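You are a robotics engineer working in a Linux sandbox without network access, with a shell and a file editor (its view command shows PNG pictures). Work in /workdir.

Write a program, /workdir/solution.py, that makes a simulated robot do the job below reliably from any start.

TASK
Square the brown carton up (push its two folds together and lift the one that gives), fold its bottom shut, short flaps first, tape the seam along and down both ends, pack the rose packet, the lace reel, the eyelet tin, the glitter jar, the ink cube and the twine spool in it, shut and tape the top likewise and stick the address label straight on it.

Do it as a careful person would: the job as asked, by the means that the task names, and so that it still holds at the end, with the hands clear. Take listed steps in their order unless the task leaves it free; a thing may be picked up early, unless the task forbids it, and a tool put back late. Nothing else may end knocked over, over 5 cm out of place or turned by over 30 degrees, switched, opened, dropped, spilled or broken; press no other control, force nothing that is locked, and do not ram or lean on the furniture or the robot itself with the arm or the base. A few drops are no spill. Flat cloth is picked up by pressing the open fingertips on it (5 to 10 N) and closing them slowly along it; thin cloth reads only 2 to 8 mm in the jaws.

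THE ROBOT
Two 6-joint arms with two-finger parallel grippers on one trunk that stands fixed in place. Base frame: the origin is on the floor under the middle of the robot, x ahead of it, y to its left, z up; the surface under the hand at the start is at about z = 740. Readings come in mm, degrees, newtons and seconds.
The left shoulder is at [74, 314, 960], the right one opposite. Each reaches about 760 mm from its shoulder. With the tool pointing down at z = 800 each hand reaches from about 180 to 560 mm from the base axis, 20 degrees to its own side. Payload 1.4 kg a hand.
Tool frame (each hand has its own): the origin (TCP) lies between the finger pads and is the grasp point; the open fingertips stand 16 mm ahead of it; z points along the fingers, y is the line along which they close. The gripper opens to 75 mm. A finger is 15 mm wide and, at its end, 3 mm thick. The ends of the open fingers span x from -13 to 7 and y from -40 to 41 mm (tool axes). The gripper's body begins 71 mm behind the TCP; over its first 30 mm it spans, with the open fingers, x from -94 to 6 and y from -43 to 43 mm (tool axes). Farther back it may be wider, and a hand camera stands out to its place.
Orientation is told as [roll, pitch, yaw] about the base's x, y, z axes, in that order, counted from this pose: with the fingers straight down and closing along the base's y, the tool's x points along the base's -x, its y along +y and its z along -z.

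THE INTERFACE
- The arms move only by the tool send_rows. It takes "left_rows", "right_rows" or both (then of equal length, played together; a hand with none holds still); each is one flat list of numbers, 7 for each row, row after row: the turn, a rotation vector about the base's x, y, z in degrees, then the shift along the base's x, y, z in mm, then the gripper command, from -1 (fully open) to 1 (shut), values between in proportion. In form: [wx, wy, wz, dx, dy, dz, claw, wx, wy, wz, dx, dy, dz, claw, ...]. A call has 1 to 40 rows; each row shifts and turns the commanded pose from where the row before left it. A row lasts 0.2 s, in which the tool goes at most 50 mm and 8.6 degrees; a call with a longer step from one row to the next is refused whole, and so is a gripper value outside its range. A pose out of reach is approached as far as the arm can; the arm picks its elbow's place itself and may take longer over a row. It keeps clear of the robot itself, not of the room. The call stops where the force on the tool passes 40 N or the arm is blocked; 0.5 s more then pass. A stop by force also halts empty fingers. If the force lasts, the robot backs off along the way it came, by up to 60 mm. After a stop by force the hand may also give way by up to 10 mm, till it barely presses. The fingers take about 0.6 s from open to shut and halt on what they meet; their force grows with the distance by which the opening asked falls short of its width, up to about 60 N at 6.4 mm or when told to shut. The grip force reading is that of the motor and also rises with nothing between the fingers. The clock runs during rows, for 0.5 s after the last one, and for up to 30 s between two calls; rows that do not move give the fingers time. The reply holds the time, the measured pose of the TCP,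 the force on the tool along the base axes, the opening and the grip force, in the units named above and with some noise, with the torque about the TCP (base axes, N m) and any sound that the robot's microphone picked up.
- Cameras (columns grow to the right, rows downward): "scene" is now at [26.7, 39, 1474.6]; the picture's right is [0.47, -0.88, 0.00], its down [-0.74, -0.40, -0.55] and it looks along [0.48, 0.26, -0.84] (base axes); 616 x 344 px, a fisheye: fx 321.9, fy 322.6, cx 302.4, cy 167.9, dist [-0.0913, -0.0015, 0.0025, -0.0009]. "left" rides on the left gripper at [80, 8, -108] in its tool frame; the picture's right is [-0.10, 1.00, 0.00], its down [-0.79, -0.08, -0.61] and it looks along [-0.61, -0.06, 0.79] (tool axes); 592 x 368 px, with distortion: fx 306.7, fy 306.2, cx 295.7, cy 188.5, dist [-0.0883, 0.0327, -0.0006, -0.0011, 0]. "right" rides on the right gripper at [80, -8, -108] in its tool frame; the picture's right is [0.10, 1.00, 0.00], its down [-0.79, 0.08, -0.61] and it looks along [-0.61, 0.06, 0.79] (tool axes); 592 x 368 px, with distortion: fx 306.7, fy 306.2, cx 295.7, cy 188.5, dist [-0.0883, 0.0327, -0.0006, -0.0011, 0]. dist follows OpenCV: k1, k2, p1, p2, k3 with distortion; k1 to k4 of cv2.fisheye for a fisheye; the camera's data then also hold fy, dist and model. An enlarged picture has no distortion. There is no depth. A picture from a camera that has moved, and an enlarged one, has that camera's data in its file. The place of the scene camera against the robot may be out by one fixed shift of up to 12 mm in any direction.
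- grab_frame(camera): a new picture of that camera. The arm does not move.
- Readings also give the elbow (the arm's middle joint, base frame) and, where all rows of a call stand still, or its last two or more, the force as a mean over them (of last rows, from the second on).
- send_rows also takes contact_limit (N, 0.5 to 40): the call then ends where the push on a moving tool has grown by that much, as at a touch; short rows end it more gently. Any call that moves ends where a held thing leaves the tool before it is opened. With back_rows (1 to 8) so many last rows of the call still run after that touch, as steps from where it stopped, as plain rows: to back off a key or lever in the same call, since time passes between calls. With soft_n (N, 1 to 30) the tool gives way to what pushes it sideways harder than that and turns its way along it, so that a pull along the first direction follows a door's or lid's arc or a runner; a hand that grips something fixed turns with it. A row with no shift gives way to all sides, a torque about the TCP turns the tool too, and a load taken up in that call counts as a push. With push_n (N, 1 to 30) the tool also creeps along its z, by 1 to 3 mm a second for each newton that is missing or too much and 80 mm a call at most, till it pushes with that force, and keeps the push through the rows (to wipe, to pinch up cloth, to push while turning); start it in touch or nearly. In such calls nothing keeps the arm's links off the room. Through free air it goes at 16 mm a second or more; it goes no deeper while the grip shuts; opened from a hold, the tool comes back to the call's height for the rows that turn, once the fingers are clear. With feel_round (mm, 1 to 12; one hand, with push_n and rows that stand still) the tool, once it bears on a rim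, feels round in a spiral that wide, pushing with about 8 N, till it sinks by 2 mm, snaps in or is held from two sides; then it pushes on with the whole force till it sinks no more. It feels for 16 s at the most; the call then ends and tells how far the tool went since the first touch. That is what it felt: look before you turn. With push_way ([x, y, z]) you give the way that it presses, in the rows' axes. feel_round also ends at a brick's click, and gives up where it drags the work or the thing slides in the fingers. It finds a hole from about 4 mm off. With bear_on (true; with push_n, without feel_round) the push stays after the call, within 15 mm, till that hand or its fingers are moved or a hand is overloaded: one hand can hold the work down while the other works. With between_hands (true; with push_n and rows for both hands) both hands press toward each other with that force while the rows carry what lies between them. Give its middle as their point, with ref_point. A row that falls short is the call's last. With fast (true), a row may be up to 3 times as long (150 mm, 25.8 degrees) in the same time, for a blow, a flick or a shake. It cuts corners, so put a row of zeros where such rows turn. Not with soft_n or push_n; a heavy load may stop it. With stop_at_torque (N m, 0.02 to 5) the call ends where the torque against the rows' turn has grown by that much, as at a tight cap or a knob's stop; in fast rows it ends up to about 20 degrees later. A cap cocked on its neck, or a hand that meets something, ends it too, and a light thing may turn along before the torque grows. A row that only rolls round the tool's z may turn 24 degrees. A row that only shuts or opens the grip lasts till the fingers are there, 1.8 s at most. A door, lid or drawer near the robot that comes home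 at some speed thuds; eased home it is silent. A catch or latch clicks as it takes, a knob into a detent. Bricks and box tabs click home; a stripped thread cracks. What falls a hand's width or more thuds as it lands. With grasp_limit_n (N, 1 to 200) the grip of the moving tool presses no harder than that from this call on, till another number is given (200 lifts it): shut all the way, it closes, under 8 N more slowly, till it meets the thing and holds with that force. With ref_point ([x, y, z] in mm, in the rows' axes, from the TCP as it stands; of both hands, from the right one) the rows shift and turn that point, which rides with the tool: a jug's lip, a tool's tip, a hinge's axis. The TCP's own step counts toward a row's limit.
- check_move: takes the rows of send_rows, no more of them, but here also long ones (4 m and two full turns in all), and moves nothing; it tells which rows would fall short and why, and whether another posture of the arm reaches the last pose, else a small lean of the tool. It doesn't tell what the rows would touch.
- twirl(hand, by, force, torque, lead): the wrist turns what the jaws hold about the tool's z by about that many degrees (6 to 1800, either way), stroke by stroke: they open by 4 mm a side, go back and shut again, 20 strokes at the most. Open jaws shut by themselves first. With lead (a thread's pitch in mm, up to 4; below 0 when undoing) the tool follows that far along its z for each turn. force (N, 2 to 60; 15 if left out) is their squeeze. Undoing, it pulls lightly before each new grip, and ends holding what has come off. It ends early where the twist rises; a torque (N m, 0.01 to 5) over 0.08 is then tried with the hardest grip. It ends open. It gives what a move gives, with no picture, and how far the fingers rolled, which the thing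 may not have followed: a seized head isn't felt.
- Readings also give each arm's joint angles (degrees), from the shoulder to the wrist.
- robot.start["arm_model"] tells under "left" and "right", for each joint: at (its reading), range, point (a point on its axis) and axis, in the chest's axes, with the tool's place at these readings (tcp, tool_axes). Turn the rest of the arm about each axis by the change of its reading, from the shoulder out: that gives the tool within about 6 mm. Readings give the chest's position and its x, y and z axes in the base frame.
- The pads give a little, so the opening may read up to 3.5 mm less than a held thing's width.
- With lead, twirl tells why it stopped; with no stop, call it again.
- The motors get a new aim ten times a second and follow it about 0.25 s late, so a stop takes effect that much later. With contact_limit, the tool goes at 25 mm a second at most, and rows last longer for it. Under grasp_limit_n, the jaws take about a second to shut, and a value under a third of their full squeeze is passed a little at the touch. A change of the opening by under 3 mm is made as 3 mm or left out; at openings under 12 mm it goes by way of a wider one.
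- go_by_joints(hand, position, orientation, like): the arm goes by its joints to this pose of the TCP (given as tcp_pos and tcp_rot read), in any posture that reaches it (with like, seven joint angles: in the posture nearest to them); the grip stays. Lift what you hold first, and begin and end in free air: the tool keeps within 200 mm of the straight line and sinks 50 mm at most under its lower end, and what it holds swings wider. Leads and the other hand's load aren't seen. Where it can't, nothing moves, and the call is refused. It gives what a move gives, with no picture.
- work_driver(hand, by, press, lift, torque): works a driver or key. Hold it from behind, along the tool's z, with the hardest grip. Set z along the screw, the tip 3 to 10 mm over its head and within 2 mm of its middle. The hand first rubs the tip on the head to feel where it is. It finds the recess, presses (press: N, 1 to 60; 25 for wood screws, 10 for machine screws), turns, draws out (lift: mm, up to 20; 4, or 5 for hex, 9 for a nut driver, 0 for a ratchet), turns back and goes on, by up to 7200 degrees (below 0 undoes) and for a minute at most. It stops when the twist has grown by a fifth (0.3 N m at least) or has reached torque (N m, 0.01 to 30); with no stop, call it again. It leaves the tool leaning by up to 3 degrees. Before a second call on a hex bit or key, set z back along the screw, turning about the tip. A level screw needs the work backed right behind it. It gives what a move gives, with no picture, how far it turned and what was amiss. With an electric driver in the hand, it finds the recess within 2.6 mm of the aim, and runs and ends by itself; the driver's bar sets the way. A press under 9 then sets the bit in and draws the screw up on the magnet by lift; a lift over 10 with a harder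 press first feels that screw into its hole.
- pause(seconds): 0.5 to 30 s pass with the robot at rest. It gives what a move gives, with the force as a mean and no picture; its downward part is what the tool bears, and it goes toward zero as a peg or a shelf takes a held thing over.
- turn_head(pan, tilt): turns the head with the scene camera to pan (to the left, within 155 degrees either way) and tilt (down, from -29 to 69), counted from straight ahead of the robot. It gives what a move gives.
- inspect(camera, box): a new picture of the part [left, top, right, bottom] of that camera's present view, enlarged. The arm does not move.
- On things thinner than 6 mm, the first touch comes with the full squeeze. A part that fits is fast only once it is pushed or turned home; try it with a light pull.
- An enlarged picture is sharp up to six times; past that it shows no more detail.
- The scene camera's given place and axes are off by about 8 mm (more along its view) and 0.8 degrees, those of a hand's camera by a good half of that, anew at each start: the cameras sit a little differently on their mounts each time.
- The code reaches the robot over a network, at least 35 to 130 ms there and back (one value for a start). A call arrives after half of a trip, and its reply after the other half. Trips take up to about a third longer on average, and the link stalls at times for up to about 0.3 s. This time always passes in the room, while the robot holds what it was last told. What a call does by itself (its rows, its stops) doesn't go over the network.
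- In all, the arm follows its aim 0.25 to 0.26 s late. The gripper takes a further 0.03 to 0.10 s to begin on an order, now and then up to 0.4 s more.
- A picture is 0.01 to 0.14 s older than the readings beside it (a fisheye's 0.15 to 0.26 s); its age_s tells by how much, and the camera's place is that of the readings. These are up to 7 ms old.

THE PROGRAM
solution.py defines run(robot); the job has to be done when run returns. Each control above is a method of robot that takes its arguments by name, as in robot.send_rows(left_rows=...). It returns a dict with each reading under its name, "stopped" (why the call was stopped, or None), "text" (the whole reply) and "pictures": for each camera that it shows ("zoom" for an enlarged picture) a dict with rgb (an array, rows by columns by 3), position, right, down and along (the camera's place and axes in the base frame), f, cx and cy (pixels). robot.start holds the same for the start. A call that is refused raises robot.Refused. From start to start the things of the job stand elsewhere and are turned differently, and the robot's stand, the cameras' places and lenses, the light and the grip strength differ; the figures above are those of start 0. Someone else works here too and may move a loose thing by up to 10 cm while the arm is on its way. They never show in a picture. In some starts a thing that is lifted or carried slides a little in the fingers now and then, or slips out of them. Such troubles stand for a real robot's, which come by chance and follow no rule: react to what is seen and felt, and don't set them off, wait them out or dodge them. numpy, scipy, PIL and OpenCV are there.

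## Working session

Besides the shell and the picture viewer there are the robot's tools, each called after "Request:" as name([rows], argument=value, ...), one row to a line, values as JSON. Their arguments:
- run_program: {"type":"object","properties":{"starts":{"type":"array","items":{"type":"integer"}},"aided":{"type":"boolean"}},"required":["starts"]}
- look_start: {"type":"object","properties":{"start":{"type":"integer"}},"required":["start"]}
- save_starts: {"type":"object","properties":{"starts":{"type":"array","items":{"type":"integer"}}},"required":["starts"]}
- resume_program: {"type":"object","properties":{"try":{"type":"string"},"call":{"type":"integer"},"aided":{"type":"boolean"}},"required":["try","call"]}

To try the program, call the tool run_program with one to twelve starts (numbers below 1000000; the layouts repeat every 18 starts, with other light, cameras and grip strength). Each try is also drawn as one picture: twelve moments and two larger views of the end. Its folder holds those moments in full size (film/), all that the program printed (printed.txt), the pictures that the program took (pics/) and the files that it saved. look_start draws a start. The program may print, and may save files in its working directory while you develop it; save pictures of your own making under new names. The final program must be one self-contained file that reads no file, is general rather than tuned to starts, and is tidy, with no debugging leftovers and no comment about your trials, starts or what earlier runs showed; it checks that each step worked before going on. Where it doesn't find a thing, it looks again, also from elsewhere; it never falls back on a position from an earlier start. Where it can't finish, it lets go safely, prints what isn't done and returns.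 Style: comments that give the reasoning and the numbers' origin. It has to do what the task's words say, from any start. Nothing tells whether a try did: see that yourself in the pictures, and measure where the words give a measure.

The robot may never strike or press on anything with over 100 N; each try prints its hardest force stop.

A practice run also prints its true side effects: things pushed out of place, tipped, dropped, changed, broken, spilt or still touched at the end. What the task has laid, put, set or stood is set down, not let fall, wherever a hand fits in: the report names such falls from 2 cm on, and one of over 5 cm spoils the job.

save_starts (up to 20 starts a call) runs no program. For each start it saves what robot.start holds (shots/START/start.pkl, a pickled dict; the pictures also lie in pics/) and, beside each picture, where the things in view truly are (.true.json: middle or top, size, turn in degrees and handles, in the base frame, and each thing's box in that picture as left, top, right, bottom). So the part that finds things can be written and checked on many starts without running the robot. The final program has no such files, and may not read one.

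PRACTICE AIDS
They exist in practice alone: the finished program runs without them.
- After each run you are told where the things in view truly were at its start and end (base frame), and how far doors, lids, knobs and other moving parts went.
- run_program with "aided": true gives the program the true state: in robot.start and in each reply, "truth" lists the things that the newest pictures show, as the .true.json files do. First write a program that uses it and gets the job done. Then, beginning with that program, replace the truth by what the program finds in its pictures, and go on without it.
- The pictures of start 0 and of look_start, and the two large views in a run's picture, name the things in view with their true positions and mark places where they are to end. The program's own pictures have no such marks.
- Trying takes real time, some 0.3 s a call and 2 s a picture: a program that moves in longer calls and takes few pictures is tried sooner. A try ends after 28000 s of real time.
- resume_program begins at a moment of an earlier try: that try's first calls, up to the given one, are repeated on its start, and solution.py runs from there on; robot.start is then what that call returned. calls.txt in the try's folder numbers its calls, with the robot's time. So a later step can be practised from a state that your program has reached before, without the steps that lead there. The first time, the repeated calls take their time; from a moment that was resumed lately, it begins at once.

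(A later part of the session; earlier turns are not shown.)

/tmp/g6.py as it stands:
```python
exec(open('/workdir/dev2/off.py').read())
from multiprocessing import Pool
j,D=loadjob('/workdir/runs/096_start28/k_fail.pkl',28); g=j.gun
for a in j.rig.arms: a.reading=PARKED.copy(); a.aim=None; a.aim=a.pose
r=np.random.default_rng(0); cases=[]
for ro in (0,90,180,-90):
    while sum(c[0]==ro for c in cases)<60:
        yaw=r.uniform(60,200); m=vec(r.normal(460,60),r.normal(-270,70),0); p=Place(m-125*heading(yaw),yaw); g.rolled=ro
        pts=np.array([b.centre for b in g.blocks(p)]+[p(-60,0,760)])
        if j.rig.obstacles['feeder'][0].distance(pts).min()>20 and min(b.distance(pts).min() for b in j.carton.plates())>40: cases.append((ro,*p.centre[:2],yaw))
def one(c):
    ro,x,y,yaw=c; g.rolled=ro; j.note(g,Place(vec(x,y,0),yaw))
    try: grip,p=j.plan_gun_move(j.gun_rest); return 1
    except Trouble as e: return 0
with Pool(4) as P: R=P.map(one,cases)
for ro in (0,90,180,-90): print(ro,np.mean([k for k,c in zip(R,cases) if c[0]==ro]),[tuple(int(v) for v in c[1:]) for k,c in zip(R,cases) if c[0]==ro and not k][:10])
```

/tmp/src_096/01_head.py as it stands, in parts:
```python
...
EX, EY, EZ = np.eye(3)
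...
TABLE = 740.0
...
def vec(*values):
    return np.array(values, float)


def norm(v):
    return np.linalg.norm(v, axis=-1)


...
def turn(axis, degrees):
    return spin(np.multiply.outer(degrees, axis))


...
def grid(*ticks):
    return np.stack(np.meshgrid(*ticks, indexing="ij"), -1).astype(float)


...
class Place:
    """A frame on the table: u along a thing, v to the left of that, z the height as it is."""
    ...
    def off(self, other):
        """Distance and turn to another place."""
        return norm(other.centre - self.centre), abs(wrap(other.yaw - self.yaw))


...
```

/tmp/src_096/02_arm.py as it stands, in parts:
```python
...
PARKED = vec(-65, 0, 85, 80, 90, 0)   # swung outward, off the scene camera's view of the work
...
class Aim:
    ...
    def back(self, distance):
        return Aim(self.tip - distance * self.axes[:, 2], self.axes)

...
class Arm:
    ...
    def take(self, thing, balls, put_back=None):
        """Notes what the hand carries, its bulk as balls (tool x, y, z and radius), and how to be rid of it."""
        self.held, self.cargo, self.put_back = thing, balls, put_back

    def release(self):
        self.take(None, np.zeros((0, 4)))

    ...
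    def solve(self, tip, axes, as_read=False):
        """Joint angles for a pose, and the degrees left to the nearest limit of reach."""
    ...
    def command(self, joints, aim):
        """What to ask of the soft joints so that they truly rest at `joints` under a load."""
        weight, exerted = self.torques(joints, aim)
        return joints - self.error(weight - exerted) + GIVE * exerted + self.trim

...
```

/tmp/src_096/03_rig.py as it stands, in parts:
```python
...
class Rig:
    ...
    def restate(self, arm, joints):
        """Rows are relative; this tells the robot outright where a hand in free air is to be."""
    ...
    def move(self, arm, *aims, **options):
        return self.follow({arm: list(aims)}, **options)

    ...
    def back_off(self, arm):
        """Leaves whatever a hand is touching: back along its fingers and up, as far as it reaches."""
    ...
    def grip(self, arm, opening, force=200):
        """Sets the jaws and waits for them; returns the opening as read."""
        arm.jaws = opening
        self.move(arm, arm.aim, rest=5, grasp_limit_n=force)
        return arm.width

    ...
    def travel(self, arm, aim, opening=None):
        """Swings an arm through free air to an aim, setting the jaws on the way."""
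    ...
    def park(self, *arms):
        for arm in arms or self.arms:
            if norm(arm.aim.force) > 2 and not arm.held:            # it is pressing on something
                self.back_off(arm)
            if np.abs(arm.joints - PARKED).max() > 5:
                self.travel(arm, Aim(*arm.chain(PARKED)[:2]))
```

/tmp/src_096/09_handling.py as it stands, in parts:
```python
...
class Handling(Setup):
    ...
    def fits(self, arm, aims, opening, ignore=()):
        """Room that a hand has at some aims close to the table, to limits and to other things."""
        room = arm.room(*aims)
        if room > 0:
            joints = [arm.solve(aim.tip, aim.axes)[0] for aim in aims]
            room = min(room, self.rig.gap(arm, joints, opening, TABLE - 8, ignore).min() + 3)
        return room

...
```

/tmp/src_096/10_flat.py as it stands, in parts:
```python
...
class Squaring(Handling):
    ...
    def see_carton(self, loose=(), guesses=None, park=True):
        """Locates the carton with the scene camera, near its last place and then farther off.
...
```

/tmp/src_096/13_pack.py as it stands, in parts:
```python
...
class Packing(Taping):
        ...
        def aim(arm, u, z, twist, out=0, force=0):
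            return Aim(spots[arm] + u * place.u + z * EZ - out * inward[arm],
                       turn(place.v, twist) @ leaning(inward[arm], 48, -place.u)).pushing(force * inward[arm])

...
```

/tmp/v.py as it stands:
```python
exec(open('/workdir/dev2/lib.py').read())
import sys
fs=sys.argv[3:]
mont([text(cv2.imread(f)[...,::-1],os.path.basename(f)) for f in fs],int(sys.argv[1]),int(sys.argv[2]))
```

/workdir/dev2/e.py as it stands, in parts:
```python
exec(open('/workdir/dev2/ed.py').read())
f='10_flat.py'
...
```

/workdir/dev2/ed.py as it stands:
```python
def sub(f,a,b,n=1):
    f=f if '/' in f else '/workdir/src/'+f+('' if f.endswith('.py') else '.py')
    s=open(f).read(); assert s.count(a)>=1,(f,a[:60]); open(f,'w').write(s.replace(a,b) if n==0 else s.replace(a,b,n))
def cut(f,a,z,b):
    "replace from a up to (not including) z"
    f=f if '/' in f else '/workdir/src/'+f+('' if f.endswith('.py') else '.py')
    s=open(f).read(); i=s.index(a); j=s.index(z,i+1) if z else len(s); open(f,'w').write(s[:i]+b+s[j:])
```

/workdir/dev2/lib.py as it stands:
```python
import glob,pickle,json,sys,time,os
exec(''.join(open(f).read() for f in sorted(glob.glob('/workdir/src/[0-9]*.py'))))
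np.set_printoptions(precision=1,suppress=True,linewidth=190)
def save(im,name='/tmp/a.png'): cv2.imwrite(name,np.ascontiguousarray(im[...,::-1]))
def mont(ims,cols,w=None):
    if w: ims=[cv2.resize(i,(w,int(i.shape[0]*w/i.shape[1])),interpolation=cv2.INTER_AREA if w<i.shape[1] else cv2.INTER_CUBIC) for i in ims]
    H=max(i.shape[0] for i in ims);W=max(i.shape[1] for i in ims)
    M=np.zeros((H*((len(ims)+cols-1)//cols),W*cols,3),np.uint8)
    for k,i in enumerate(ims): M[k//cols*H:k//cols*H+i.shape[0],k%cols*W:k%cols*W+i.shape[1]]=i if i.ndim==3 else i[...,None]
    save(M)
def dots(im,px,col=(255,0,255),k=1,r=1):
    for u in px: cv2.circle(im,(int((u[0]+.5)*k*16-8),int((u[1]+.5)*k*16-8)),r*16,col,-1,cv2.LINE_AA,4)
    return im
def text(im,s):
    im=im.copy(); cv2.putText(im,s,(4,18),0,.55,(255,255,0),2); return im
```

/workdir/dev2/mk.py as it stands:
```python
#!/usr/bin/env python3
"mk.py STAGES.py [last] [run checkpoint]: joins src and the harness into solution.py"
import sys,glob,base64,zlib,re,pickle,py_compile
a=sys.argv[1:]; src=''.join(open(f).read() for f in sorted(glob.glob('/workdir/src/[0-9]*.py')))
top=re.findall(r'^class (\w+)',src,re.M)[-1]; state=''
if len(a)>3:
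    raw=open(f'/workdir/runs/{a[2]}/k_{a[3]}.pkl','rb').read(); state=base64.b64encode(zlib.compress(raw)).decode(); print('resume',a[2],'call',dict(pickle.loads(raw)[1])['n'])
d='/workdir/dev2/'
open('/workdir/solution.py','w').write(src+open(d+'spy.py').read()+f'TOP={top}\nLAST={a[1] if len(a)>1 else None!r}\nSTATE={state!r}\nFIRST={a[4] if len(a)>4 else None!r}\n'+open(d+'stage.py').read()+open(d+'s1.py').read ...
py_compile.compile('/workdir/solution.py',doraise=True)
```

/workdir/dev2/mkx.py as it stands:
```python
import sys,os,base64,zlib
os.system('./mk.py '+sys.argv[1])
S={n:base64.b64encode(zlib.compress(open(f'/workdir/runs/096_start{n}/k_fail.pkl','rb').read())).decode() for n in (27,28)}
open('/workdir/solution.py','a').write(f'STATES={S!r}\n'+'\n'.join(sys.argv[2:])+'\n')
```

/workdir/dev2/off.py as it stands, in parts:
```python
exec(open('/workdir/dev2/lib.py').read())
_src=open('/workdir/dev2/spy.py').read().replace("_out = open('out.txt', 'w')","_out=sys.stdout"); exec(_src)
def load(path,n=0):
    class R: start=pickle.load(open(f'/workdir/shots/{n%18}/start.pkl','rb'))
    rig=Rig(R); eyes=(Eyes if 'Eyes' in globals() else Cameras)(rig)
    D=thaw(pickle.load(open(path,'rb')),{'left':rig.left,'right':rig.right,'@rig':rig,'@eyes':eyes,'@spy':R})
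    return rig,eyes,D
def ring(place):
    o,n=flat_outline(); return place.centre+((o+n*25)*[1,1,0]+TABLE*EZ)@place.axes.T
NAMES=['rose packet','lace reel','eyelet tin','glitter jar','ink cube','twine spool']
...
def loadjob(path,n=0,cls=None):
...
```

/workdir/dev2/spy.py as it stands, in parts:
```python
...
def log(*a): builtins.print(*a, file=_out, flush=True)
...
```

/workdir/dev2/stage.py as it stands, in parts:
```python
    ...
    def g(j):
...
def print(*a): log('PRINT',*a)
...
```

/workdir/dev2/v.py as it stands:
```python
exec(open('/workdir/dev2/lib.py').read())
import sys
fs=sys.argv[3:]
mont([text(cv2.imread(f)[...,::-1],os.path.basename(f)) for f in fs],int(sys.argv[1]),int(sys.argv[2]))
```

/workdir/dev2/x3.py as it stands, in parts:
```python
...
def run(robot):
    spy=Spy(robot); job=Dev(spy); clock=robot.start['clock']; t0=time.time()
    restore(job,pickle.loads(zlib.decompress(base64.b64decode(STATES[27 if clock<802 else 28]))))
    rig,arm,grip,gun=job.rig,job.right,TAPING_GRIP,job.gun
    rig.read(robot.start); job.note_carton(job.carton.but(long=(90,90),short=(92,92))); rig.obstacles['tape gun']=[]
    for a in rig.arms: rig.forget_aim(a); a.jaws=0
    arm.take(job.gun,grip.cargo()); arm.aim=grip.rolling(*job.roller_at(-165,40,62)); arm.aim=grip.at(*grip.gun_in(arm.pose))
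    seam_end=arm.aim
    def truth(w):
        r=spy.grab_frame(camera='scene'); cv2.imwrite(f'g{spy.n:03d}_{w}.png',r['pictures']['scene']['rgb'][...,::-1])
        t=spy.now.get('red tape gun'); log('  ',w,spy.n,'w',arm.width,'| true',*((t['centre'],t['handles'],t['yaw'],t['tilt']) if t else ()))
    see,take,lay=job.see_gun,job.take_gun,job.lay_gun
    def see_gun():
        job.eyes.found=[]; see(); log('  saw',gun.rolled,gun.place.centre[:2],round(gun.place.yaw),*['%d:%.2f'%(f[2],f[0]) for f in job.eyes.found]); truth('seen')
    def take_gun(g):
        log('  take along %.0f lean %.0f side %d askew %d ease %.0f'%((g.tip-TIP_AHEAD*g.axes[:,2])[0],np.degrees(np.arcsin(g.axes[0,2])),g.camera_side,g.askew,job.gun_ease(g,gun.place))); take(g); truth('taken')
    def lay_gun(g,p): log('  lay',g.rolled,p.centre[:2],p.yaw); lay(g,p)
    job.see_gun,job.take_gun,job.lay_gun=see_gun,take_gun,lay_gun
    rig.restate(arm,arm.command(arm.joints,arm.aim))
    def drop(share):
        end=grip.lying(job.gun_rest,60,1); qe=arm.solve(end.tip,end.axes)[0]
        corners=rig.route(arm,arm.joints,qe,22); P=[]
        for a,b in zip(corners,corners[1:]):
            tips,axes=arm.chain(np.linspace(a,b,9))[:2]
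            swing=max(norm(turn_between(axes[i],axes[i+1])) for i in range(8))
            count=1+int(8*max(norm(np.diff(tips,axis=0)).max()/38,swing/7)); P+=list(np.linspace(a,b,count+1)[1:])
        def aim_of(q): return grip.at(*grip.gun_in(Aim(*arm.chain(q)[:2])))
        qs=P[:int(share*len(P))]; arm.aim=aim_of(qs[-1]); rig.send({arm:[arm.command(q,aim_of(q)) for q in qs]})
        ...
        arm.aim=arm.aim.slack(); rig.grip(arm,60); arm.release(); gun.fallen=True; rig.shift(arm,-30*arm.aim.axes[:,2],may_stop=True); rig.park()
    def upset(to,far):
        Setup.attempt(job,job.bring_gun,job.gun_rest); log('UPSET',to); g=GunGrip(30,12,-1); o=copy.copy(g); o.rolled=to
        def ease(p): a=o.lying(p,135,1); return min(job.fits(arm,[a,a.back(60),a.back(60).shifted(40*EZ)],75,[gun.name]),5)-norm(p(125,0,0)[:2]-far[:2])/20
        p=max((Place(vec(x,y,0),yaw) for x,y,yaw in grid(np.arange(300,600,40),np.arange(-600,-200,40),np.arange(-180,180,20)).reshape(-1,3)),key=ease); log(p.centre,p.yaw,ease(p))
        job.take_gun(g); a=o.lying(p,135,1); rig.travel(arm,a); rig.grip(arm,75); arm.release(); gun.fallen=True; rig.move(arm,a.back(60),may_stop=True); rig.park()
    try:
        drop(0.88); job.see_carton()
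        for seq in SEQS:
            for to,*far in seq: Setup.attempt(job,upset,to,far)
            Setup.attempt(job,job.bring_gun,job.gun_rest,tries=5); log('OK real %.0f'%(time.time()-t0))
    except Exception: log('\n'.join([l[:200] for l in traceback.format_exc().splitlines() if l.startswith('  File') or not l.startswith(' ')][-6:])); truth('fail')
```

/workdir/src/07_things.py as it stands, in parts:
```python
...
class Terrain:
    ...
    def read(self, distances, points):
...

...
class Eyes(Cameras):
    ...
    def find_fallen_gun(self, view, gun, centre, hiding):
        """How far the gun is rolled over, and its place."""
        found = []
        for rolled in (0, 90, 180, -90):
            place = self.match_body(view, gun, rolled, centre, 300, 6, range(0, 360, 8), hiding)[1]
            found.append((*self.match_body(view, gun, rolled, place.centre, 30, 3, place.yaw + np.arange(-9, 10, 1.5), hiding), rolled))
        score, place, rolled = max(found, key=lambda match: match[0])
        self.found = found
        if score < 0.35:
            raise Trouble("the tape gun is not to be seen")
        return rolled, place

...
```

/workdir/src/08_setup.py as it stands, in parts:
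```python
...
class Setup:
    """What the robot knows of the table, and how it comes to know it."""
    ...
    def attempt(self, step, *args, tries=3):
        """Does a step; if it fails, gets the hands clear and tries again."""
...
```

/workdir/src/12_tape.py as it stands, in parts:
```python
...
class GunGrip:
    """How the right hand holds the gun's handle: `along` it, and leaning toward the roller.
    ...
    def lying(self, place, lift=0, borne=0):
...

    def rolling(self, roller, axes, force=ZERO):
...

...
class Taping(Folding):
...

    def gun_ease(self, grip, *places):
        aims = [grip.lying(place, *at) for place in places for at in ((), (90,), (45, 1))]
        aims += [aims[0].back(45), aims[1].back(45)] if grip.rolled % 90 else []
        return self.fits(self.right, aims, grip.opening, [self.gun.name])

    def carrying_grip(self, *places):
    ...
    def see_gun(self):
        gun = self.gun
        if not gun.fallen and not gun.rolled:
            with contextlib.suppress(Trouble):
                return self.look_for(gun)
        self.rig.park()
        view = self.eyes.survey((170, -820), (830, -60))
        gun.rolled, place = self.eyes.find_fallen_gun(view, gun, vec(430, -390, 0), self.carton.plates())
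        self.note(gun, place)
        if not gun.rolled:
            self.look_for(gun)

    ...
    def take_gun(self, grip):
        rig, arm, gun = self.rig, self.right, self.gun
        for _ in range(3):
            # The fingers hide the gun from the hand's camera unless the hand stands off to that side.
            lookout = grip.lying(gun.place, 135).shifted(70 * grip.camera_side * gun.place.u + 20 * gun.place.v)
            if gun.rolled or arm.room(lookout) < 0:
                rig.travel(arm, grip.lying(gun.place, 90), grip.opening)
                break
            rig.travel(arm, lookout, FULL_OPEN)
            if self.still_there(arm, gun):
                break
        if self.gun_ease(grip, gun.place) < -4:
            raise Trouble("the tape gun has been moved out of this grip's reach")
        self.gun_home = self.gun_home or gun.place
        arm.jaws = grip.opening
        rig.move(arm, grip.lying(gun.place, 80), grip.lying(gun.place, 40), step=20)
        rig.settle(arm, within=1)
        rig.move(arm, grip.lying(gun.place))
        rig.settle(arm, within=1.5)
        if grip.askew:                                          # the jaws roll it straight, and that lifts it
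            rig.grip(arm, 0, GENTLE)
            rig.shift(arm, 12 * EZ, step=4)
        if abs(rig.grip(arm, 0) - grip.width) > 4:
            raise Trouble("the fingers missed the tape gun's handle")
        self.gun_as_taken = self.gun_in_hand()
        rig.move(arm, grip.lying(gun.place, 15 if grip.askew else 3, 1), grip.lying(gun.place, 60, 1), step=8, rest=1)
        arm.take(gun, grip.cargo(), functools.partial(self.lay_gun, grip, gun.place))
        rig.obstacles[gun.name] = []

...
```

```bash
cd /workdir; cut -c1-170 runs/105_start28/out.txt
```

```text
DROP 0.88 34 middle [ 412. -299.  913.] u [ 0.1  1.  -0.2] z [-0.4  0.2  0.9] w 21.8
  see 8 [398.4 -37.1] 1.1 corner 87.3 [92. 92.] [90.  90.1]  score 0.76 off 1 0
  @ seen 9 t822 [411.0, -106.0, 876.0] 4.0 90
  saw 0 [ 516.5 -471.5] 113 0:0.73 90:0.20 180:0.25 -90:0.27
   seen 15 w 59.8 | true [498.0, -374.0, 769.0] [[557.0, -449.0, 769.0]] 117.0 0
  take along 25 lean 0 side 1 askew 0 ease 7
  still tape gun True score 0.79 off 3 0
   taken 24 w 21.8 | true [498.0, -374.0, 827.0] [[555.0, -450.0, 828.0]] 117.0 1
  lay 0 [ 330. -460.] 65.0
   ! stopped 25 stopped in row 8 (right hand): the held thing left the tool; the commanded pose is now the measured 
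PRINT At 850 s: the right arm was stopped on its way.
 line 2367, in bring_gun  line 2994, in lay_gun  line 2346, in lay_gun  line 580, in travel
  @ trouble 26 t850 [411.0, -106.0, 876.0] 4.0 90 fbf=90.4 lbf=97.5 lw=87.8 | r [0. 0. 0.] F[-1.  0. -0.] w0.0
  saw 0 [ 433.  -526.5] 65 0:0.68 90:0.30 180:0.25 -90:0.40
   seen 36 w 0.0 | true [492.0, -416.0, 769.0] [[474.0, -510.0, 769.0]] 68.0 0
  take along 30 lean 25 side -1 askew 0 ease 21
  still tape gun True score 0.73 off 4 1
   taken 47 w 21.8 | true [494.0, -415.0, 830.0] [[474.0, -508.0, 829.0]] 68.0 0
  lay 0 [ 325. -440.] 65.0
  saw 0 [ 322.  -443.5] 64
   seen 55 w 55.8 | true [377.0, -340.0, 769.0] [[358.0, -434.0, 769.0]] 68.0 0
UPSET 135
[ 580. -600.    0.] -80.0 -30.08505360423377
  take along 30 lean 12 side -1 askew 0 ease 23
  still tape gun True score 0.73 off 2 0
   taken 64 w 21.8 | true [378.0, -339.0, 828.0] [[358.0, -432.0, 828.0]] 68.0 0
PRINT At 921 s: the right hand cannot reach [ 596. -629.  919.].
 line 3012, in upset  line 566, in travel
  @ trouble 65 t921 [411.0, -106.0, 876.0] 4.0 90 fbf=90.4 lw=87.8 | r [ 0.  -0.5 -1.9] F[ 0. -0. -6.] w21.8
  lay 0 [ 323.5 -443. ] 64.82080193186707
  saw 0 [ 322. -444.] 64
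   seen 76 w 55.8 | true [377.0, -341.0, 769.0] [[358.0, -434.0, 769.0]] 68.0 0
UPSET 135
[ 580. -600.    0.] -80.0 -30.08505360423377
  take along 30 lean 12 side -1 askew 0 ease 23
  still tape gun True score 0.72 off 2 0
   taken 86 w 21.8 | true [379.0, -340.0, 827.0] [[360.0, -433.0, 826.0]] 68.0 1
PRINT At 964 s: the right hand cannot reach [ 596. -629.  919.].
 line 3012, in upset  line 566, in travel
  @ trouble 87 t964 [411.0, -106.0, 876.0] 4.0 90 fbf=90.4 lw=87.8 | r [ 1.3 -0.8 -2.2] F[ 1.  0. -6.] w21.8
  lay 0 [ 323.5 -443. ] 64.69809526964917
  saw 0 [ 321.5 -442. ] 64
   seen 98 w 55.8 | true [376.0, -339.0, 769.0] [[358.0, -432.0, 769.0]] 68.0 0
UPSET 135
[ 580. -600.    0.] -80.0 -30.08505360423377
  take along 30 lean 12 side -1 askew 0 ease 23
  still tape gun True score 0.72 off 2 0
   taken 111 w 21.8 | true [378.0, -339.0, 828.0] [[358.0, -432.0, 827.0]] 68.0 0
PRINT At 1009 s: the right hand cannot reach [ 596. -629.  919.].
 line 3012, in upset  line 566, in travel
  @ trouble 112 t1009 [411.0, -106.0, 876.0] 4.0 90 fbf=90.4 lw=87.8 | r [ 1.2  0.2 -1.2] F[ 0. -0. -6.] w21.8
  lay 0 [ 323. -441.] 64.68030121841639
Traceback (most recent call last):
  File "solution.py", line 3016, in run
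  File "solution.py", line 1359, in attempt
  File "solution.py", line 3012, in upset
  File "solution.py", line 566, in travel
<run_path>.Trouble: the right hand cannot reach [ 596. -629.  919.]
   fail 122 w 55.8 | true [376.0, -338.0, 769.0] [[357.0, -431.0, 769.0]] 68.0 0
```

```bash
cd /workdir/dev2; cat > /tmp/g7.py <<'EOF'
exec(open('/workdir/dev2/off.py').read())
j,D=loadjob('/workdir/runs/096_start28/k_fail.pkl',28); arm=j.right
for a in j.rig.arms: a.reading=PARKED.copy(); a.aim=None; a.aim=a.pose
for to in (150,135,120,105,-150,-135,-120,-105):
  for side in (1,-1):
    for lift in (135,220):
        o=GunGrip(30,12,side); o.rolled=to
        def ease(p): a=o.lying(p,lift,1); return min(j.fits(arm,[a,a.back(40)],75,['tape gun']),5)-norm(p(125,0,0)[:2]-(450,-400))/20
        p=max((Place(vec(x,y,0),yaw) for x,y,yaw in grid(np.arange(300,700,50),np.arange(-650,-150,50),np.arange(-180,180,30)).reshape(-1,3)),key=ease)
        print(to,side,lift,p.centre,p.yaw,round(ease(p)),p(125,0,0))
EOF
python3 /tmp/g7.py
```

```text
150 1 135 [ 650. -350.    0.] -90.0 -30 [ 650. -475.    0.]
150 1 220 [ 650. -450.    0.] -120.0 -25 [ 587.5 -558.3    0. ]
150 -1 135 [ 650. -350.    0.] -90.0 -30 [ 650. -475.    0.]
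150 -1 220 [ 650. -300.    0.] -60.0 -25 [ 712.5 -408.3    0. ]
135 1 135 [ 650. -600.    0.] -90.0 -25 [ 650. -725.    0.]
135 1 220 [ 600. -650.    0.] -150.0 -23 [ 491.7 -712.5    0. ]
135 -1 135 [ 600. -600.    0.] -90.0 -24 [ 600. -725.    0.]
135 -1 220 [ 650. -650.    0.] -120.0 -26 [ 587.5 -758.3    0. ]
120 1 135 [ 650. -650.    0.] -120.0 -23 [ 587.5 -758.3    0. ]
120 1 220 [ 650. -650.    0.] -120.0 -21 [ 587.5 -758.3    0. ]
120 -1 135 [ 650. -600.    0.] -90.0 -21 [ 650. -725.    0.]
120 -1 220 [ 650. -600.    0.] -90.0 -19 [ 650. -725.    0.]
105 1 135 [ 650. -600.    0.] -150.0 -16 [ 541.7 -662.5    0. ]
105 1 220 [ 650. -350.    0.] -120.0 -11 [ 587.5 -458.3    0. ]
105 -1 135 [ 650. -650.    0.] -90.0 -16 [ 650. -775.    0.]
105 -1 220 [ 650. -550.    0.] -90.0 -14 [ 650. -675.    0.]
-150 1 135 [ 650. -500.    0.] 60.0 -26 [ 712.5 -391.7    0. ]
-150 1 220 [ 600. -650.    0.] 60.0 -21 [ 662.5 -541.7    0. ]
-150 -1 135 [ 650. -500.    0.] 60.0 -26 [ 712.5 -391.7    0. ]
-150 -1 220 [ 650. -550.    0.] 60.0 -22 [ 712.5 -441.7    0. ]
-135 1 135 [ 650. -550.    0.] 90.0 -17 [ 650. -425.    0.]
-135 1 220 [ 650. -650.    0.] 60.0 -18 [ 712.5 -541.7    0. ]
-135 -1 135 [ 650. -600.    0.] 60.0 -24 [ 712.5 -491.7    0. ]
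-135 -1 220 [ 650. -650.    0.] 60.0 -22 [ 712.5 -541.7    0. ]
-120 1 135 [ 650. -650.    0.] 60.0 -19 [ 712.5 -541.7    0. ]
-120 1 220 [ 650. -650.    0.] 60.0 -17 [ 712.5 -541.7    0. ]
-120 -1 135 [ 650. -500.    0.] 30.0 -22 [ 758.3 -437.5    0. ]
-120 -1 220 [ 650. -650.    0.] 120.0 -17 [ 587.5 -541.7    0. ]
-105 1 135 [ 650. -550.    0.] 90.0 -15 [ 650. -425.    0.]
-105 1 220 [ 650. -450.    0.] 90.0 -13 [ 650. -325.    0.]
-105 -1 135 [ 650. -650.    0.] 90.0 -14 [ 650. -525.    0.]
-105 -1 220 [ 650. -550.    0.] 90.0 -11 [ 650. -425.    0.]
```

```bash
cd /workdir/dev2; wc -l ../runs/100_start28/calls.txt; sed -n '540,548p' ../runs/100_start28/calls.txt; python3 - <<'EOF'
s=open('x3.py').read()
s=s.replace("STATES[27 if clock<802 else 28]","STATES[28]")
i=s.index("    arm.take(job.gun"); j=s.index("    def truth")
s=s[:i]+"    arm.release(); gun.fallen=True; arm.jaws=60\n"+s[j:]
s=s.replace("    rig.restate(arm,arm.command(arm.joints,arm.aim))\n","    rig.restate(arm,arm.command(arm.joints,arm.aim)); job.see_carton()\n")
i=s.index("    try:\n        drop"); j=s.index("    except Exception")
s=s[:i]+"    try: Setup.attempt(job,job.bring_gun,job.gun_rest,tries=4); log('OK real %.0f'%(time.time()-t0))\n"+s[j:]
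open('x4.py','w').write(s)
EOF
python3 mkx.py x4.py
```

```text
603 ../runs/100_start28/calls.txt
540 1067.8 s inspect
541 1067.8 s inspect
542 1067.9 s inspect
543 1068.0 s inspect
544 1071.9 s grab_frame
545 1075.6 s send_rows
546 1077.0 s send_rows
547 1077.7 s send_rows
548 1079.3 s send_rows
```

Request:
resume_program(try="100_start28", call=544, aided=true)

```text
start 28: the program ran to its end; ended at 1130 s after 44 calls; force stops 0; side effects: none; picture: runs/106_start28/film.png
truly, at the start (base frame, mm): brown carton middle [432.0, -135.0, 742.0], turned -111.0 degrees; rose packet middle [452.0, 77.0, 757.0], turned -31.0 degrees; brown carton inside top [391.0, -119.0, 828.0], turned -111.0 degrees; lace reel middle [282.0, 84.0, 753.0], turned 2.0 degrees; eyelet tin middle [553.0, 292.0, 753.0], turned 52.0 degrees; glitter jar middle [267.0, 237.0, 759.0], turned -160.0 degrees; ink cube middle [574.0, 18.0, 752.0], turned 120.0 degrees; twine spool middle [547.0, 154.0, 759.0], turned -22.0 degrees; address label middle [695.0, -306.0, 815.0], turned -117.0 degrees; second stapler arm middle [416.0, 335.0, 781.0], turned to -0.0 degrees (shut 0.0, open 9.0); brown carton front bottom flap middle [345.0, -102.0, 742.0], turned to 0.0 degrees (shut 90.0, open 0.0); brown carton left bottom flap middle [361.0, -70.0, 749.0], turned to 0.0 degrees (shut 90.0, open 0.0); brown carton back bottom flap middle [284.0, -260.0, 752.0], turned to 0.0 degrees (shut 90.0, open 0.0); brown carton left wall middle [445.0, -103.0, 749.0], turned to 2.0 degrees (shut 90.0, open 0.0); brown carton back wall middle [371.0, -294.0, 752.0], turned to 178.0 degrees (shut 90.0, open 0.0); stapler middle [415.0, 335.0, 756.0], turned -5.0 degrees
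truly, at the end (base frame, mm): brown carton middle [411.0, -106.0, 876.0], turned 4.0 degrees; rose packet middle [378.0, 259.0, 757.0], turned -7.0 degrees; brown carton inside top [404.0, -20.0, 921.0], turned 4.0 degrees; lace reel middle [312.0, 175.0, 753.0], turned 19.0 degrees; eyelet tin middle [553.0, 292.0, 753.0], turned 52.0 degrees; glitter jar middle [267.0, 237.0, 759.0], turned -160.0 degrees; ink cube middle [285.0, 333.0, 752.0], turned 129.0 degrees; twine spool middle [473.0, 256.0, 759.0], turned -12.0 degrees; address label middle [695.0, -306.0, 815.0], turned -117.0 degrees; red tape gun middle [339.0, -605.0, 827.0], turned 46.0 degrees; parcel tape roll middle [435.0, -740.0, 764.0], turned -90.0 degrees; second stapler arm middle [416.0, 335.0, 781.0], turned to -0.0 degrees (shut 0.0, open 9.0)
truly, parts that move: second stapler arm turns from 0 (shut) to 9 (open) degrees: -0 at the start, -0 to -0 on the way, -0 at the end; brown carton front bottom flap turns from 90 (shut) to 0 (open) degrees: 0 at the start, 0 to 90.4 on the way, 90.4 at the end; brown carton left bottom flap turns from 90 (shut) to 0 (open) degrees: 0 at the start, 0 to 97.5 on the way, 97.5 at the end; brown carton back bottom flap turns from 90 (shut) to 0 (open) degrees: 0 at the start, 0 to 90.5 on the way, 90.5 at the end; brown carton left wall turns from 90 (shut) to 0 (open) degrees: 2 at the start, 2 to 87.8 on the way, 87.8 at the end; brown carton back wall turns from 90 (shut) to 0 (open) degrees: 178 at the start, 92.2 to 178 on the way, 92.2 at the end; brown carton back top flap turns from 90 (shut) to 0 (open) degrees: 1.4 at the start, 1.4 to 1.4 on the way, 1.4 at the end; brown carton left top flap turns from 90 (shut) to 0 (open) degrees: 1.2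 at the start, 1.2 to 1.2 on the way, 1.2 at the end
```

```bash
cd /workdir; cut -c1-170 runs/106_start28/out.txt
```

```text
  see 4 [397.5 -36.9] 1.1 corner 87.7 [92. 92.] [89.9 90.1]  score 0.92 off 1 0
  @ seen 5 t1074 [411.0, -106.0, 876.0] 4.0 90
  saw 90 [ 349. -519.] 231 0:0.22 90:0.39 180:0.14 -90:0.19
   seen 10 w 60.0 | true [294.0, -641.0, 789.0] [[237.0, -715.0, 772.0]] 52.0 90
  take along 25 lean 12 side 1 askew 0 ease 13
PRINT At 1094 s: the fingers missed the tape gun's handle.
 line 2366, in bring_gun  line 2992, in take_gun  line 2333, in take_gun
  @ trouble 19 t1094 [411.0, -106.0, 876.0] 4.0 90 | r [-8.1 -1.6 -1.9] F[2. 1. 9.] w0.0
  saw -90 [ 202. -681.] 35 0:0.33 90:0.32 180:0.21 -90:0.39
   seen 27 w 0.0 | true [339.0, -605.0, 827.0] [[305.0, -640.0, 908.0]] 46.0 90
  take along 25 lean 25 side -1 askew -12 ease -2
PRINT At 1105 s: the right hand cannot reach [ 232. -664.  860.].
 line 2366, in bring_gun  line 2992, in take_gun  line 2316, in take_gun  line 566, in travel
  @ trouble 28 t1105 [411.0, -106.0, 876.0] 4.0 90
  saw -90 [ 202. -681.] 35 0:0.34 90:0.32 180:0.21 -90:0.39
   seen 34 w 0.0 | true [339.0, -605.0, 827.0] [[305.0, -640.0, 908.0]] 46.0 90
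  take along 25 lean 25 side -1 askew -12 ease -2
PRINT At 1114 s: the right hand cannot reach [ 232. -664.  860.].
 line 2366, in bring_gun  line 2992, in take_gun  line 2316, in take_gun  line 566, in travel
  @ trouble 35 t1114 [411.0, -106.0, 876.0] 4.0 90
  saw -90 [ 202. -681.] 35 0:0.33 90:0.32 180:0.21 -90:0.39
   seen 41 w 0.0 | true [339.0, -605.0, 827.0] [[305.0, -640.0, 908.0]] 46.0 90
  take along 25 lean 25 side -1 askew -12 ease -2
PRINT At 1122 s: the right hand cannot reach [ 232. -664.  860.].
 line 2366, in bring_gun  line 2992, in take_gun  line 2316, in take_gun  line 566, in travel
  @ trouble 42 t1122 [411.0, -106.0, 876.0] 4.0 90
  File "solution.py", line 1359, in attempt
  File "solution.py", line 2366, in bring_gun
  File "solution.py", line 2992, in take_gun
  File "solution.py", line 2316, in take_gun
  File "solution.py", line 566, in travel
<run_path>.Trouble: the right hand cannot reach [ 232. -664.  860.]
   fail 44 w 0.0 | true [339.0, -605.0, 827.0] [[305.0, -640.0, 908.0]] 46.0 90
```

```bash
cd /workdir/runs/106_start28; python3 ../../dev2/v.py 3 616 g010_seen.png m019_trouble.png g027_seen.png; cat printed.txt | head; head -c 600 calls.txt; tail -50 calls.txt | head -12
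```

```text
1 3.0 s send_rows
2 6.8 s send_rows
3 8.0 s turn_head
4 8.1 s grab_frame
5 8.6 s inspect
6 8.6 s inspect
7 14.2 s send_rows
8 14.3 s grab_frame
9 16.5 s send_rows
10 16.5 s grab_frame
11 19.5 s send_rows
12 19.6 s grab_frame
13 22.6 s send_rows
14 22.6 s grab_frame
15 25.6 s send_rows
16 25.6 s grab_frame
17 28.6 s send_rows
18 28.7 s grab_frame
19 34.0 s send_rows
20 34.1 s grab_frame
21 36.9 s send_rows
22 36.9 s grab_frame
23 39.5 s send_rows
24 39.5 s grab_frame
25 42.7 s send_rows
26 42.8 s grab_frame
27 46.1 s send_rows
28 46.2 s grab_frame
29 48.6 s send_rows
30 48.6 s grab_frame
31 51.539 1069.2 s send_rows
540 1069.3 s inspect
541 1069.3 s inspect
542 1069.4 s inspect
543 1069.4 s inspect
544 1073.3 s grab_frame
545 1074.1 s go_by_joints
546 1074.2 s grab_frame
547 1074.2 s inspect
548 1074.6 s inspect
549 1075.8 s grab_frame
550 1075.9 s inspect
```

View /tmp/a.png

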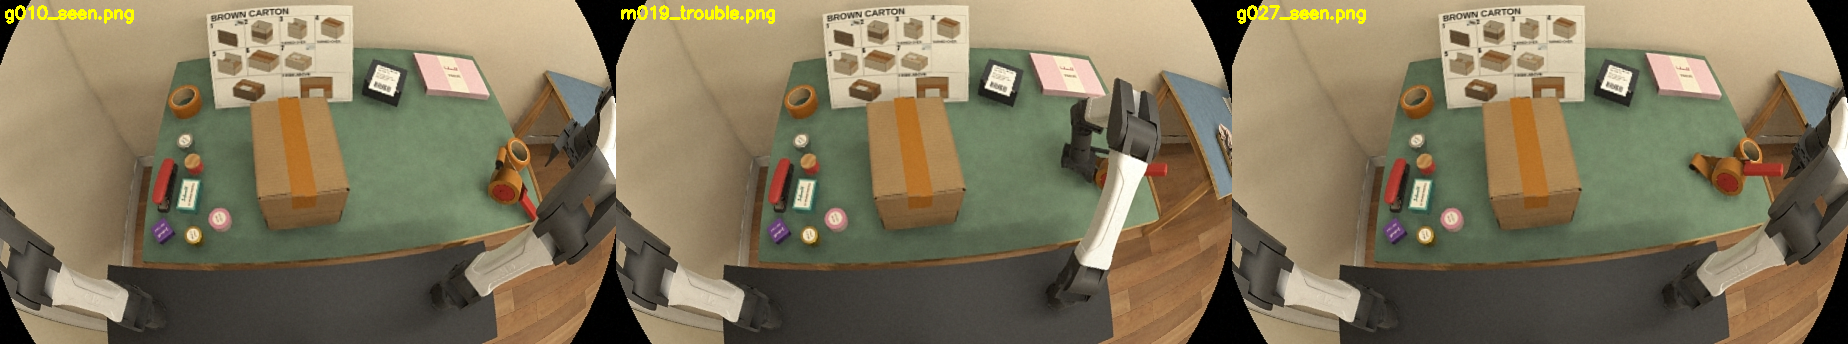

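```bash
cd /workdir/dev2; python3 - <<'EOF'
exec(open('/workdir/dev2/ed.py').read())
sub('07_things','if score < 0.35:','if score < 0.45:                                        # right poses score over 0.5, wrong ones up to 0.4')
sub('07_things','centre, 300, 6,','centre, 340, 6,')
sub('12_tape','vec(430, -390, 0)','vec(420, -430, 0)')
EOF
cat > /tmp/g7.py <<'EOF'
exec(open('/workdir/dev2/off.py').read())
j,D=loadjob('/workdir/runs/096_start28/k_fail.pkl',28); arm=j.right
for a in j.rig.arms: a.reading=PARKED.copy(); a.aim=None; a.aim=a.pose
for pitch in (100,115,130):
  for lean,side in ((25,-1),(35,-1),(22,1)):
        o=GunGrip(30,lean,side)
        def ease(p): a=o.rolling(p(0,0,TABLE+30),p.axes@turn(EY,pitch)); return min(j.fits(arm,[a,a.back(40)],75,['tape gun']),5)-norm(p(125,0,0)[:2]-(450,-400))/20
        p=max((Place(vec(x,y,0),yaw) for x,y,yaw in grid(np.arange(250,700,50),np.arange(-650,-150,50),np.arange(-180,180,30)).reshape(-1,3)),key=ease)
        print(pitch,lean,side,p.centre,p.yaw,round(ease(p)),p(125,0,0))
EOF
python3 /tmp/g7.py
```

```text
100 25 -1 [ 500. -300.    0.] -120.0 4 [ 437.5 -408.3    0. ]
100 35 -1 [ 500. -300.    0.] -120.0 4 [ 437.5 -408.3    0. ]
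100 22 1 [ 500. -500.    0.] 120.0 4 [ 437.5 -391.7    0. ]
115 25 -1 [ 350. -300.    0.] -150.0 -11 [ 241.7 -362.5    0. ]
115 35 -1 [ 500. -250.    0.] -120.0 2 [ 437.5 -358.3    0. ]
115 22 1 [ 600. -350.    0.] -150.0 3 [ 491.7 -412.5    0. ]
130 25 -1 [ 300. -400.    0.] 120.0 -14 [ 237.5 -291.7    0. ]
130 35 -1 [ 350. -400.    0.] 120.0 -13 [ 287.5 -291.7    0. ]
130 22 1 [ 650. -650.    0.] -180.0 -25 [ 525. -650.    0.]
```

```bash
cd /workdir/dev2; python3 - <<'EOF'
s=open('x3.py').read()
i=s.index("    def upset")
j=s.index("    try:\n        drop")
s=s[:i]+'''    def upset(to,far):
        Setup.attempt(job,job.bring_gun,job.gun_rest); log('UPSET',to); g=GunGrip(30,*far[:2]); p=Place(vec(*far[2:4],0),far[4])
        job.take_gun(g); a=g.rolling(p(0,0,TABLE+30),p.axes@turn(EY,to)); rig.travel(arm,a); rig.grip(arm,75); arm.release(); gun.fallen=True; rig.move(arm,a.back(40),may_stop=True); rig.back_off(arm); rig.park()
'''+s[j:]
open('x3.py','w').write(s)
EOF
python3 mkx.py x3.py "SEQS=[[(115,22,1,600,-350,-150)],[(115,35,-1,500,-250,-120)],[(100,22,1,500,-500,120)]]"
```

```text
(no output)
```

Request:
resume_program(try="096_start28", call=402, aided=true)

```text
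start 28: the program ran to its end; ended at 903 s after 56 calls; force stops 0; side effects: none; picture: runs/107_start28/film.png
truly, at the start (base frame, mm): brown carton middle [432.0, -135.0, 742.0], turned -111.0 degrees; rose packet middle [452.0, 77.0, 757.0], turned -31.0 degrees; brown carton inside top [391.0, -119.0, 828.0], turned -111.0 degrees; lace reel middle [282.0, 84.0, 753.0], turned 2.0 degrees; eyelet tin middle [553.0, 292.0, 753.0], turned 52.0 degrees; glitter jar middle [267.0, 237.0, 759.0], turned -160.0 degrees; ink cube middle [574.0, 18.0, 752.0], turned 120.0 degrees; twine spool middle [547.0, 154.0, 759.0], turned -22.0 degrees; address label middle [695.0, -306.0, 815.0], turned -117.0 degrees; second stapler arm middle [416.0, 335.0, 781.0], turned to -0.0 degrees (shut 0.0, open 9.0); brown carton front bottom flap middle [345.0, -102.0, 742.0], turned to 0.0 degrees (shut 90.0, open 0.0); brown carton left bottom flap middle [361.0, -70.0, 749.0], turned to 0.0 degrees (shut 90.0, open 0.0); brown carton back bottom flap middle [284.0, -260.0, 752.0], turned to 0.0 degrees (shut 90.0, open 0.0); brown carton left wall middle [445.0, -103.0, 749.0], turned to 2.0 degrees (shut 90.0, open 0.0); brown carton back wall middle [371.0, -294.0, 752.0], turned to 178.0 degrees (shut 90.0, open 0.0); stapler middle [415.0, 335.0, 756.0], turned -5.0 degrees
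truly, at the end (base frame, mm): brown carton middle [411.0, -106.0, 876.0], turned 4.0 degrees; rose packet middle [378.0, 259.0, 757.0], turned -7.0 degrees; brown carton inside top [404.0, -20.0, 921.0], turned 4.0 degrees; lace reel middle [312.0, 175.0, 753.0], turned 19.0 degrees; eyelet tin middle [553.0, 292.0, 753.0], turned 52.0 degrees; glitter jar middle [267.0, 237.0, 759.0], turned -160.0 degrees; ink cube middle [285.0, 333.0, 752.0], turned 129.0 degrees; twine spool middle [473.0, 256.0, 759.0], turned -12.0 degrees; address label middle [695.0, -306.0, 815.0], turned -117.0 degrees; parcel tape roll middle [435.0, -740.0, 764.0], turned -90.0 degrees; second stapler arm middle [416.0, 335.0, 781.0], turned to -0.0 degrees (shut 0.0, open 9.0); red tape gun middle [506.0, -371.0, 769.0], turned 112.0 degrees
truly, parts that move: second stapler arm turns from 0 (shut) to 9 (open) degrees: -0 at the start, -0 to -0 on the way, -0 at the end; brown carton front bottom flap turns from 90 (shut) to 0 (open) degrees: 0 at the start, 0 to 90.4 on the way, 90.4 at the end; brown carton left bottom flap turns from 90 (shut) to 0 (open) degrees: 0 at the start, 0 to 97.5 on the way, 97.5 at the end; brown carton back bottom flap turns from 90 (shut) to 0 (open) degrees: 0 at the start, 0 to 90.5 on the way, 90.5 at the end; brown carton left wall turns from 90 (shut) to 0 (open) degrees: 2 at the start, 2 to 87.8 on the way, 87.8 at the end; brown carton back wall turns from 90 (shut) to 0 (open) degrees: 178 at the start, 92.2 to 178 on the way, 92.2 at the end; brown carton back top flap turns from 90 (shut) to 0 (open) degrees: 1.4 at the start, 1.4 to 1.4 on the way, 1.4 at the end; brown carton left top flap turns from 90 (shut) to 0 (open) degrees: 1.2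 at the start, 1.2 to 1.2 on the way, 1.2 at the end
```

```bash
cd /workdir; cut -c1-170 runs/107_start28/out.txt
```

```text
DROP 0.88 34 middle [ 412. -299.  913.] u [ 0.1  1.  -0.2] z [-0.4  0.2  0.9] w 21.8
  see 8 [398.4 -37.1] 1.1 corner 87.3 [92. 92.] [90.  90.1]  score 0.75 off 1 0
  @ seen 9 t822 [411.0, -106.0, 876.0] 4.0 90
  saw 0 [ 518.  -473.5] 108 0:0.71 90:0.20 180:0.25 -90:0.29
   seen 15 w 59.8 | true [506.0, -371.0, 769.0] [[558.0, -451.0, 769.0]] 112.0 0
  take along 30 lean -10 side -1 askew 0 ease -1
PRINT At 822 s: the right hand cannot reach [ 509. -448.  843.].
 line 2366, in bring_gun  line 2993, in take_gun  line 2316, in take_gun  line 566, in travel
  @ trouble 16 t822 [411.0, -106.0, 876.0] 4.0 90
  saw 0 [ 518.  -473.5] 108
   seen 19 w 59.8 | true [506.0, -371.0, 769.0] [[558.0, -451.0, 769.0]] 112.0 0
  take along 30 lean -10 side -1 askew 0 ease -1
PRINT At 835 s: the right hand cannot reach [ 509. -448.  843.].
 line 2366, in bring_gun  line 2993, in take_gun  line 2316, in take_gun  line 566, in travel
  @ trouble 20 t835 [411.0, -106.0, 876.0] 4.0 90
  saw 0 [ 518.  -473.5] 108
   seen 23 w 59.8 | true [506.0, -371.0, 769.0] [[558.0, -451.0, 769.0]] 112.0 0
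  take along 30 lean -10 side -1 askew 0 ease -1
PRINT At 843 s: the right hand cannot reach [ 509. -448.  843.].
 line 2366, in bring_gun  line 2993, in take_gun  line 2316, in take_gun  line 566, in travel
  @ trouble 24 t843 [411.0, -106.0, 876.0] 4.0 90
PRINT At 850 s: the right hand cannot reach [ 509. -448.  843.].
 line 3009, in upset  line 1359, in attempt  line 2366, in bring_gun  line 2993, in take_gun  line 2316, in take_gun  line 566, in travel
  @ trouble 26 t850 [411.0, -106.0, 876.0] 4.0 90
  saw 0 [ 518.  -473.5] 108
   seen 29 w 59.8 | true [506.0, -371.0, 769.0] [[558.0, -451.0, 769.0]] 112.0 0
  take along 30 lean -10 side -1 askew 0 ease -1
PRINT At 853 s: the right hand cannot reach [ 509. -448.  843.].
 line 2366, in bring_gun  line 2993, in take_gun  line 2316, in take_gun  line 566, in travel
  @ trouble 30 t853 [411.0, -106.0, 876.0] 4.0 90
  saw 0 [ 518.  -473.5] 108
   seen 33 w 59.8 | true [506.0, -371.0, 769.0] [[558.0, -451.0, 769.0]] 112.0 0
  take along 30 lean -10 side -1 askew 0 ease -1
PRINT At 860 s: the right hand cannot reach [ 509. -448.  843.].
 line 2366, in bring_gun  line 2993, in take_gun  line 2316, in take_gun  line 566, in travel
  @ trouble 34 t860 [411.0, -106.0, 876.0] 4.0 90
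  saw 0 [ 518.  -473.5] 108
   seen 37 w 59.8 | true [506.0, -371.0, 769.0] [[558.0, -451.0, 769.0]] 112.0 0
  take along 30 lean -10 side -1 askew 0 ease -1
PRINT At 868 s: the right hand cannot reach [ 509. -448.  843.].
 line 2366, in bring_gun  line 2993, in take_gun  line 2316, in take_gun  line 566, in travel
  @ trouble 38 t868 [411.0, -106.0, 876.0] 4.0 90
PRINT At 875 s: the right hand cannot reach [ 509. -448.  843.].
 line 3009, in upset  line 1359, in attempt  line 2366, in bring_gun  line 2993, in take_gun  line 2316, in take_gun  line 566, in travel
  @ trouble 40 t875 [411.0, -106.0, 876.0] 4.0 90
  saw 0 [ 518.  -473.5] 108
   seen 43 w 59.8 | true [506.0, -371.0, 769.0] [[558.0, -451.0, 769.0]] 112.0 0
  take along 30 lean -10 side -1 askew 0 ease -1
PRINT At 878 s: the right hand cannot reach [ 509. -448.  843.].
 line 2366, in bring_gun  line 2993, in take_gun  line 2316, in take_gun  line 566, in travel
  @ trouble 44 t878 [411.0, -106.0, 876.0] 4.0 90
  saw 0 [ 518.  -473.5] 108
   seen 47 w 59.8 | true [506.0, -371.0, 769.0] [[558.0, -451.0, 769.0]] 112.0 0
  take along 30 lean -10 side -1 askew 0 ease -1
PRINT At 885 s: the right hand cannot reach [ 509. -448.  843.].
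 line 2366, in bring_gun  line 2993, in take_gun  line 2316, in take_gun  line 566, in travel
  @ trouble 48 t885 [411.0, -106.0, 876.0] 4.0 90
  saw 0 [ 518.  -473.5] 108
   seen 51 w 59.8 | true [506.0, -371.0, 769.0] [[558.0, -451.0, 769.0]] 112.0 0
  take along 30 lean -10 side -1 askew 0 ease -1
PRINT At 892 s: the right hand cannot reach [ 509. -448.  843.].
 line 2366, in bring_gun  line 2993, in take_gun  line 2316, in take_gun  line 566, in travel
  @ trouble 52 t892 [411.0, -106.0, 876.0] 4.0 90
PRINT At 900 s: the right hand cannot reach [ 509. -448.  843.].
 line 3009, in upset  line 1359, in attempt  line 2366, in bring_gun  line 2993, in take_gun  line 2316, in take_gun  line 566, in travel
  @ trouble 54 t900 [411.0, -106.0, 876.0] 4.0 90
  File "solution.py", line 1359, in attempt
  File "solution.py", line 2366, in bring_gun
  File "solution.py", line 2993, in take_gun
  File "solution.py", line 2316, in take_gun
  File "solution.py", line 566, in travel
<run_path>.Trouble: the right hand cannot reach [ 509. -448.  843.]
   fail 56 w 59.8 | true [506.0, -371.0, 769.0] [[558.0, -451.0, 769.0]] 112.0 0
```

```bash
cd /workdir/dev2; python3 - <<'EOF'
exec(open('/workdir/dev2/ed.py').read())
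sub('12_tape','''    def gun_ease(self, grip, *places):
''','''    def gun_ease(self, grip, *places, spare=2):
        """Room for a grip on the gun.  A few mm too little can be borne, but a want of reach cannot."""
''')
sub('12_tape','''        return self.fits(self.right, aims, grip.opening, [self.gun.name])
''','''        reach = min(self.right.solve(aim.tip, aim.axes)[1] for aim in aims)
        return min(self.fits(self.right, aims, grip.opening, [self.gun.name]), 10 * (reach - spare))
''')
sub('12_tape','self.gun_ease(grip, gun.place) < -4','self.gun_ease(grip, gun.place, spare=-0.5) < -5')
EOF
python3 /tmp/g6.py; python3 mkx.py x3.py "SEQS=[[(115,22,1,600,-350,-150)],[(115,35,-1,500,-250,-120)],[(100,22,1,500,-500,120)]]"
```

```text
0 0.9666666666666667 [(749, -208, 174), (639, -251, 192)]
90 0.7833333333333333 [(600, -198, 198), (648, -258, 197), (587, -183, 184), (612, -464, 134), (589, -206, 191), (602, -234, 182), (537, -626, 138), (656, -225, 190), (562, -252, 185), (613, -427, 156)]
180 0.95 [(643, -251, 193), (658, -210, 191), (655, -191, 184)]
-90 0.9 [(580, -266, 182), (612, -467, 131), (588, -567, 144), (640, -235, 176), (584, -234, 169), (605, -402, 121)]
```

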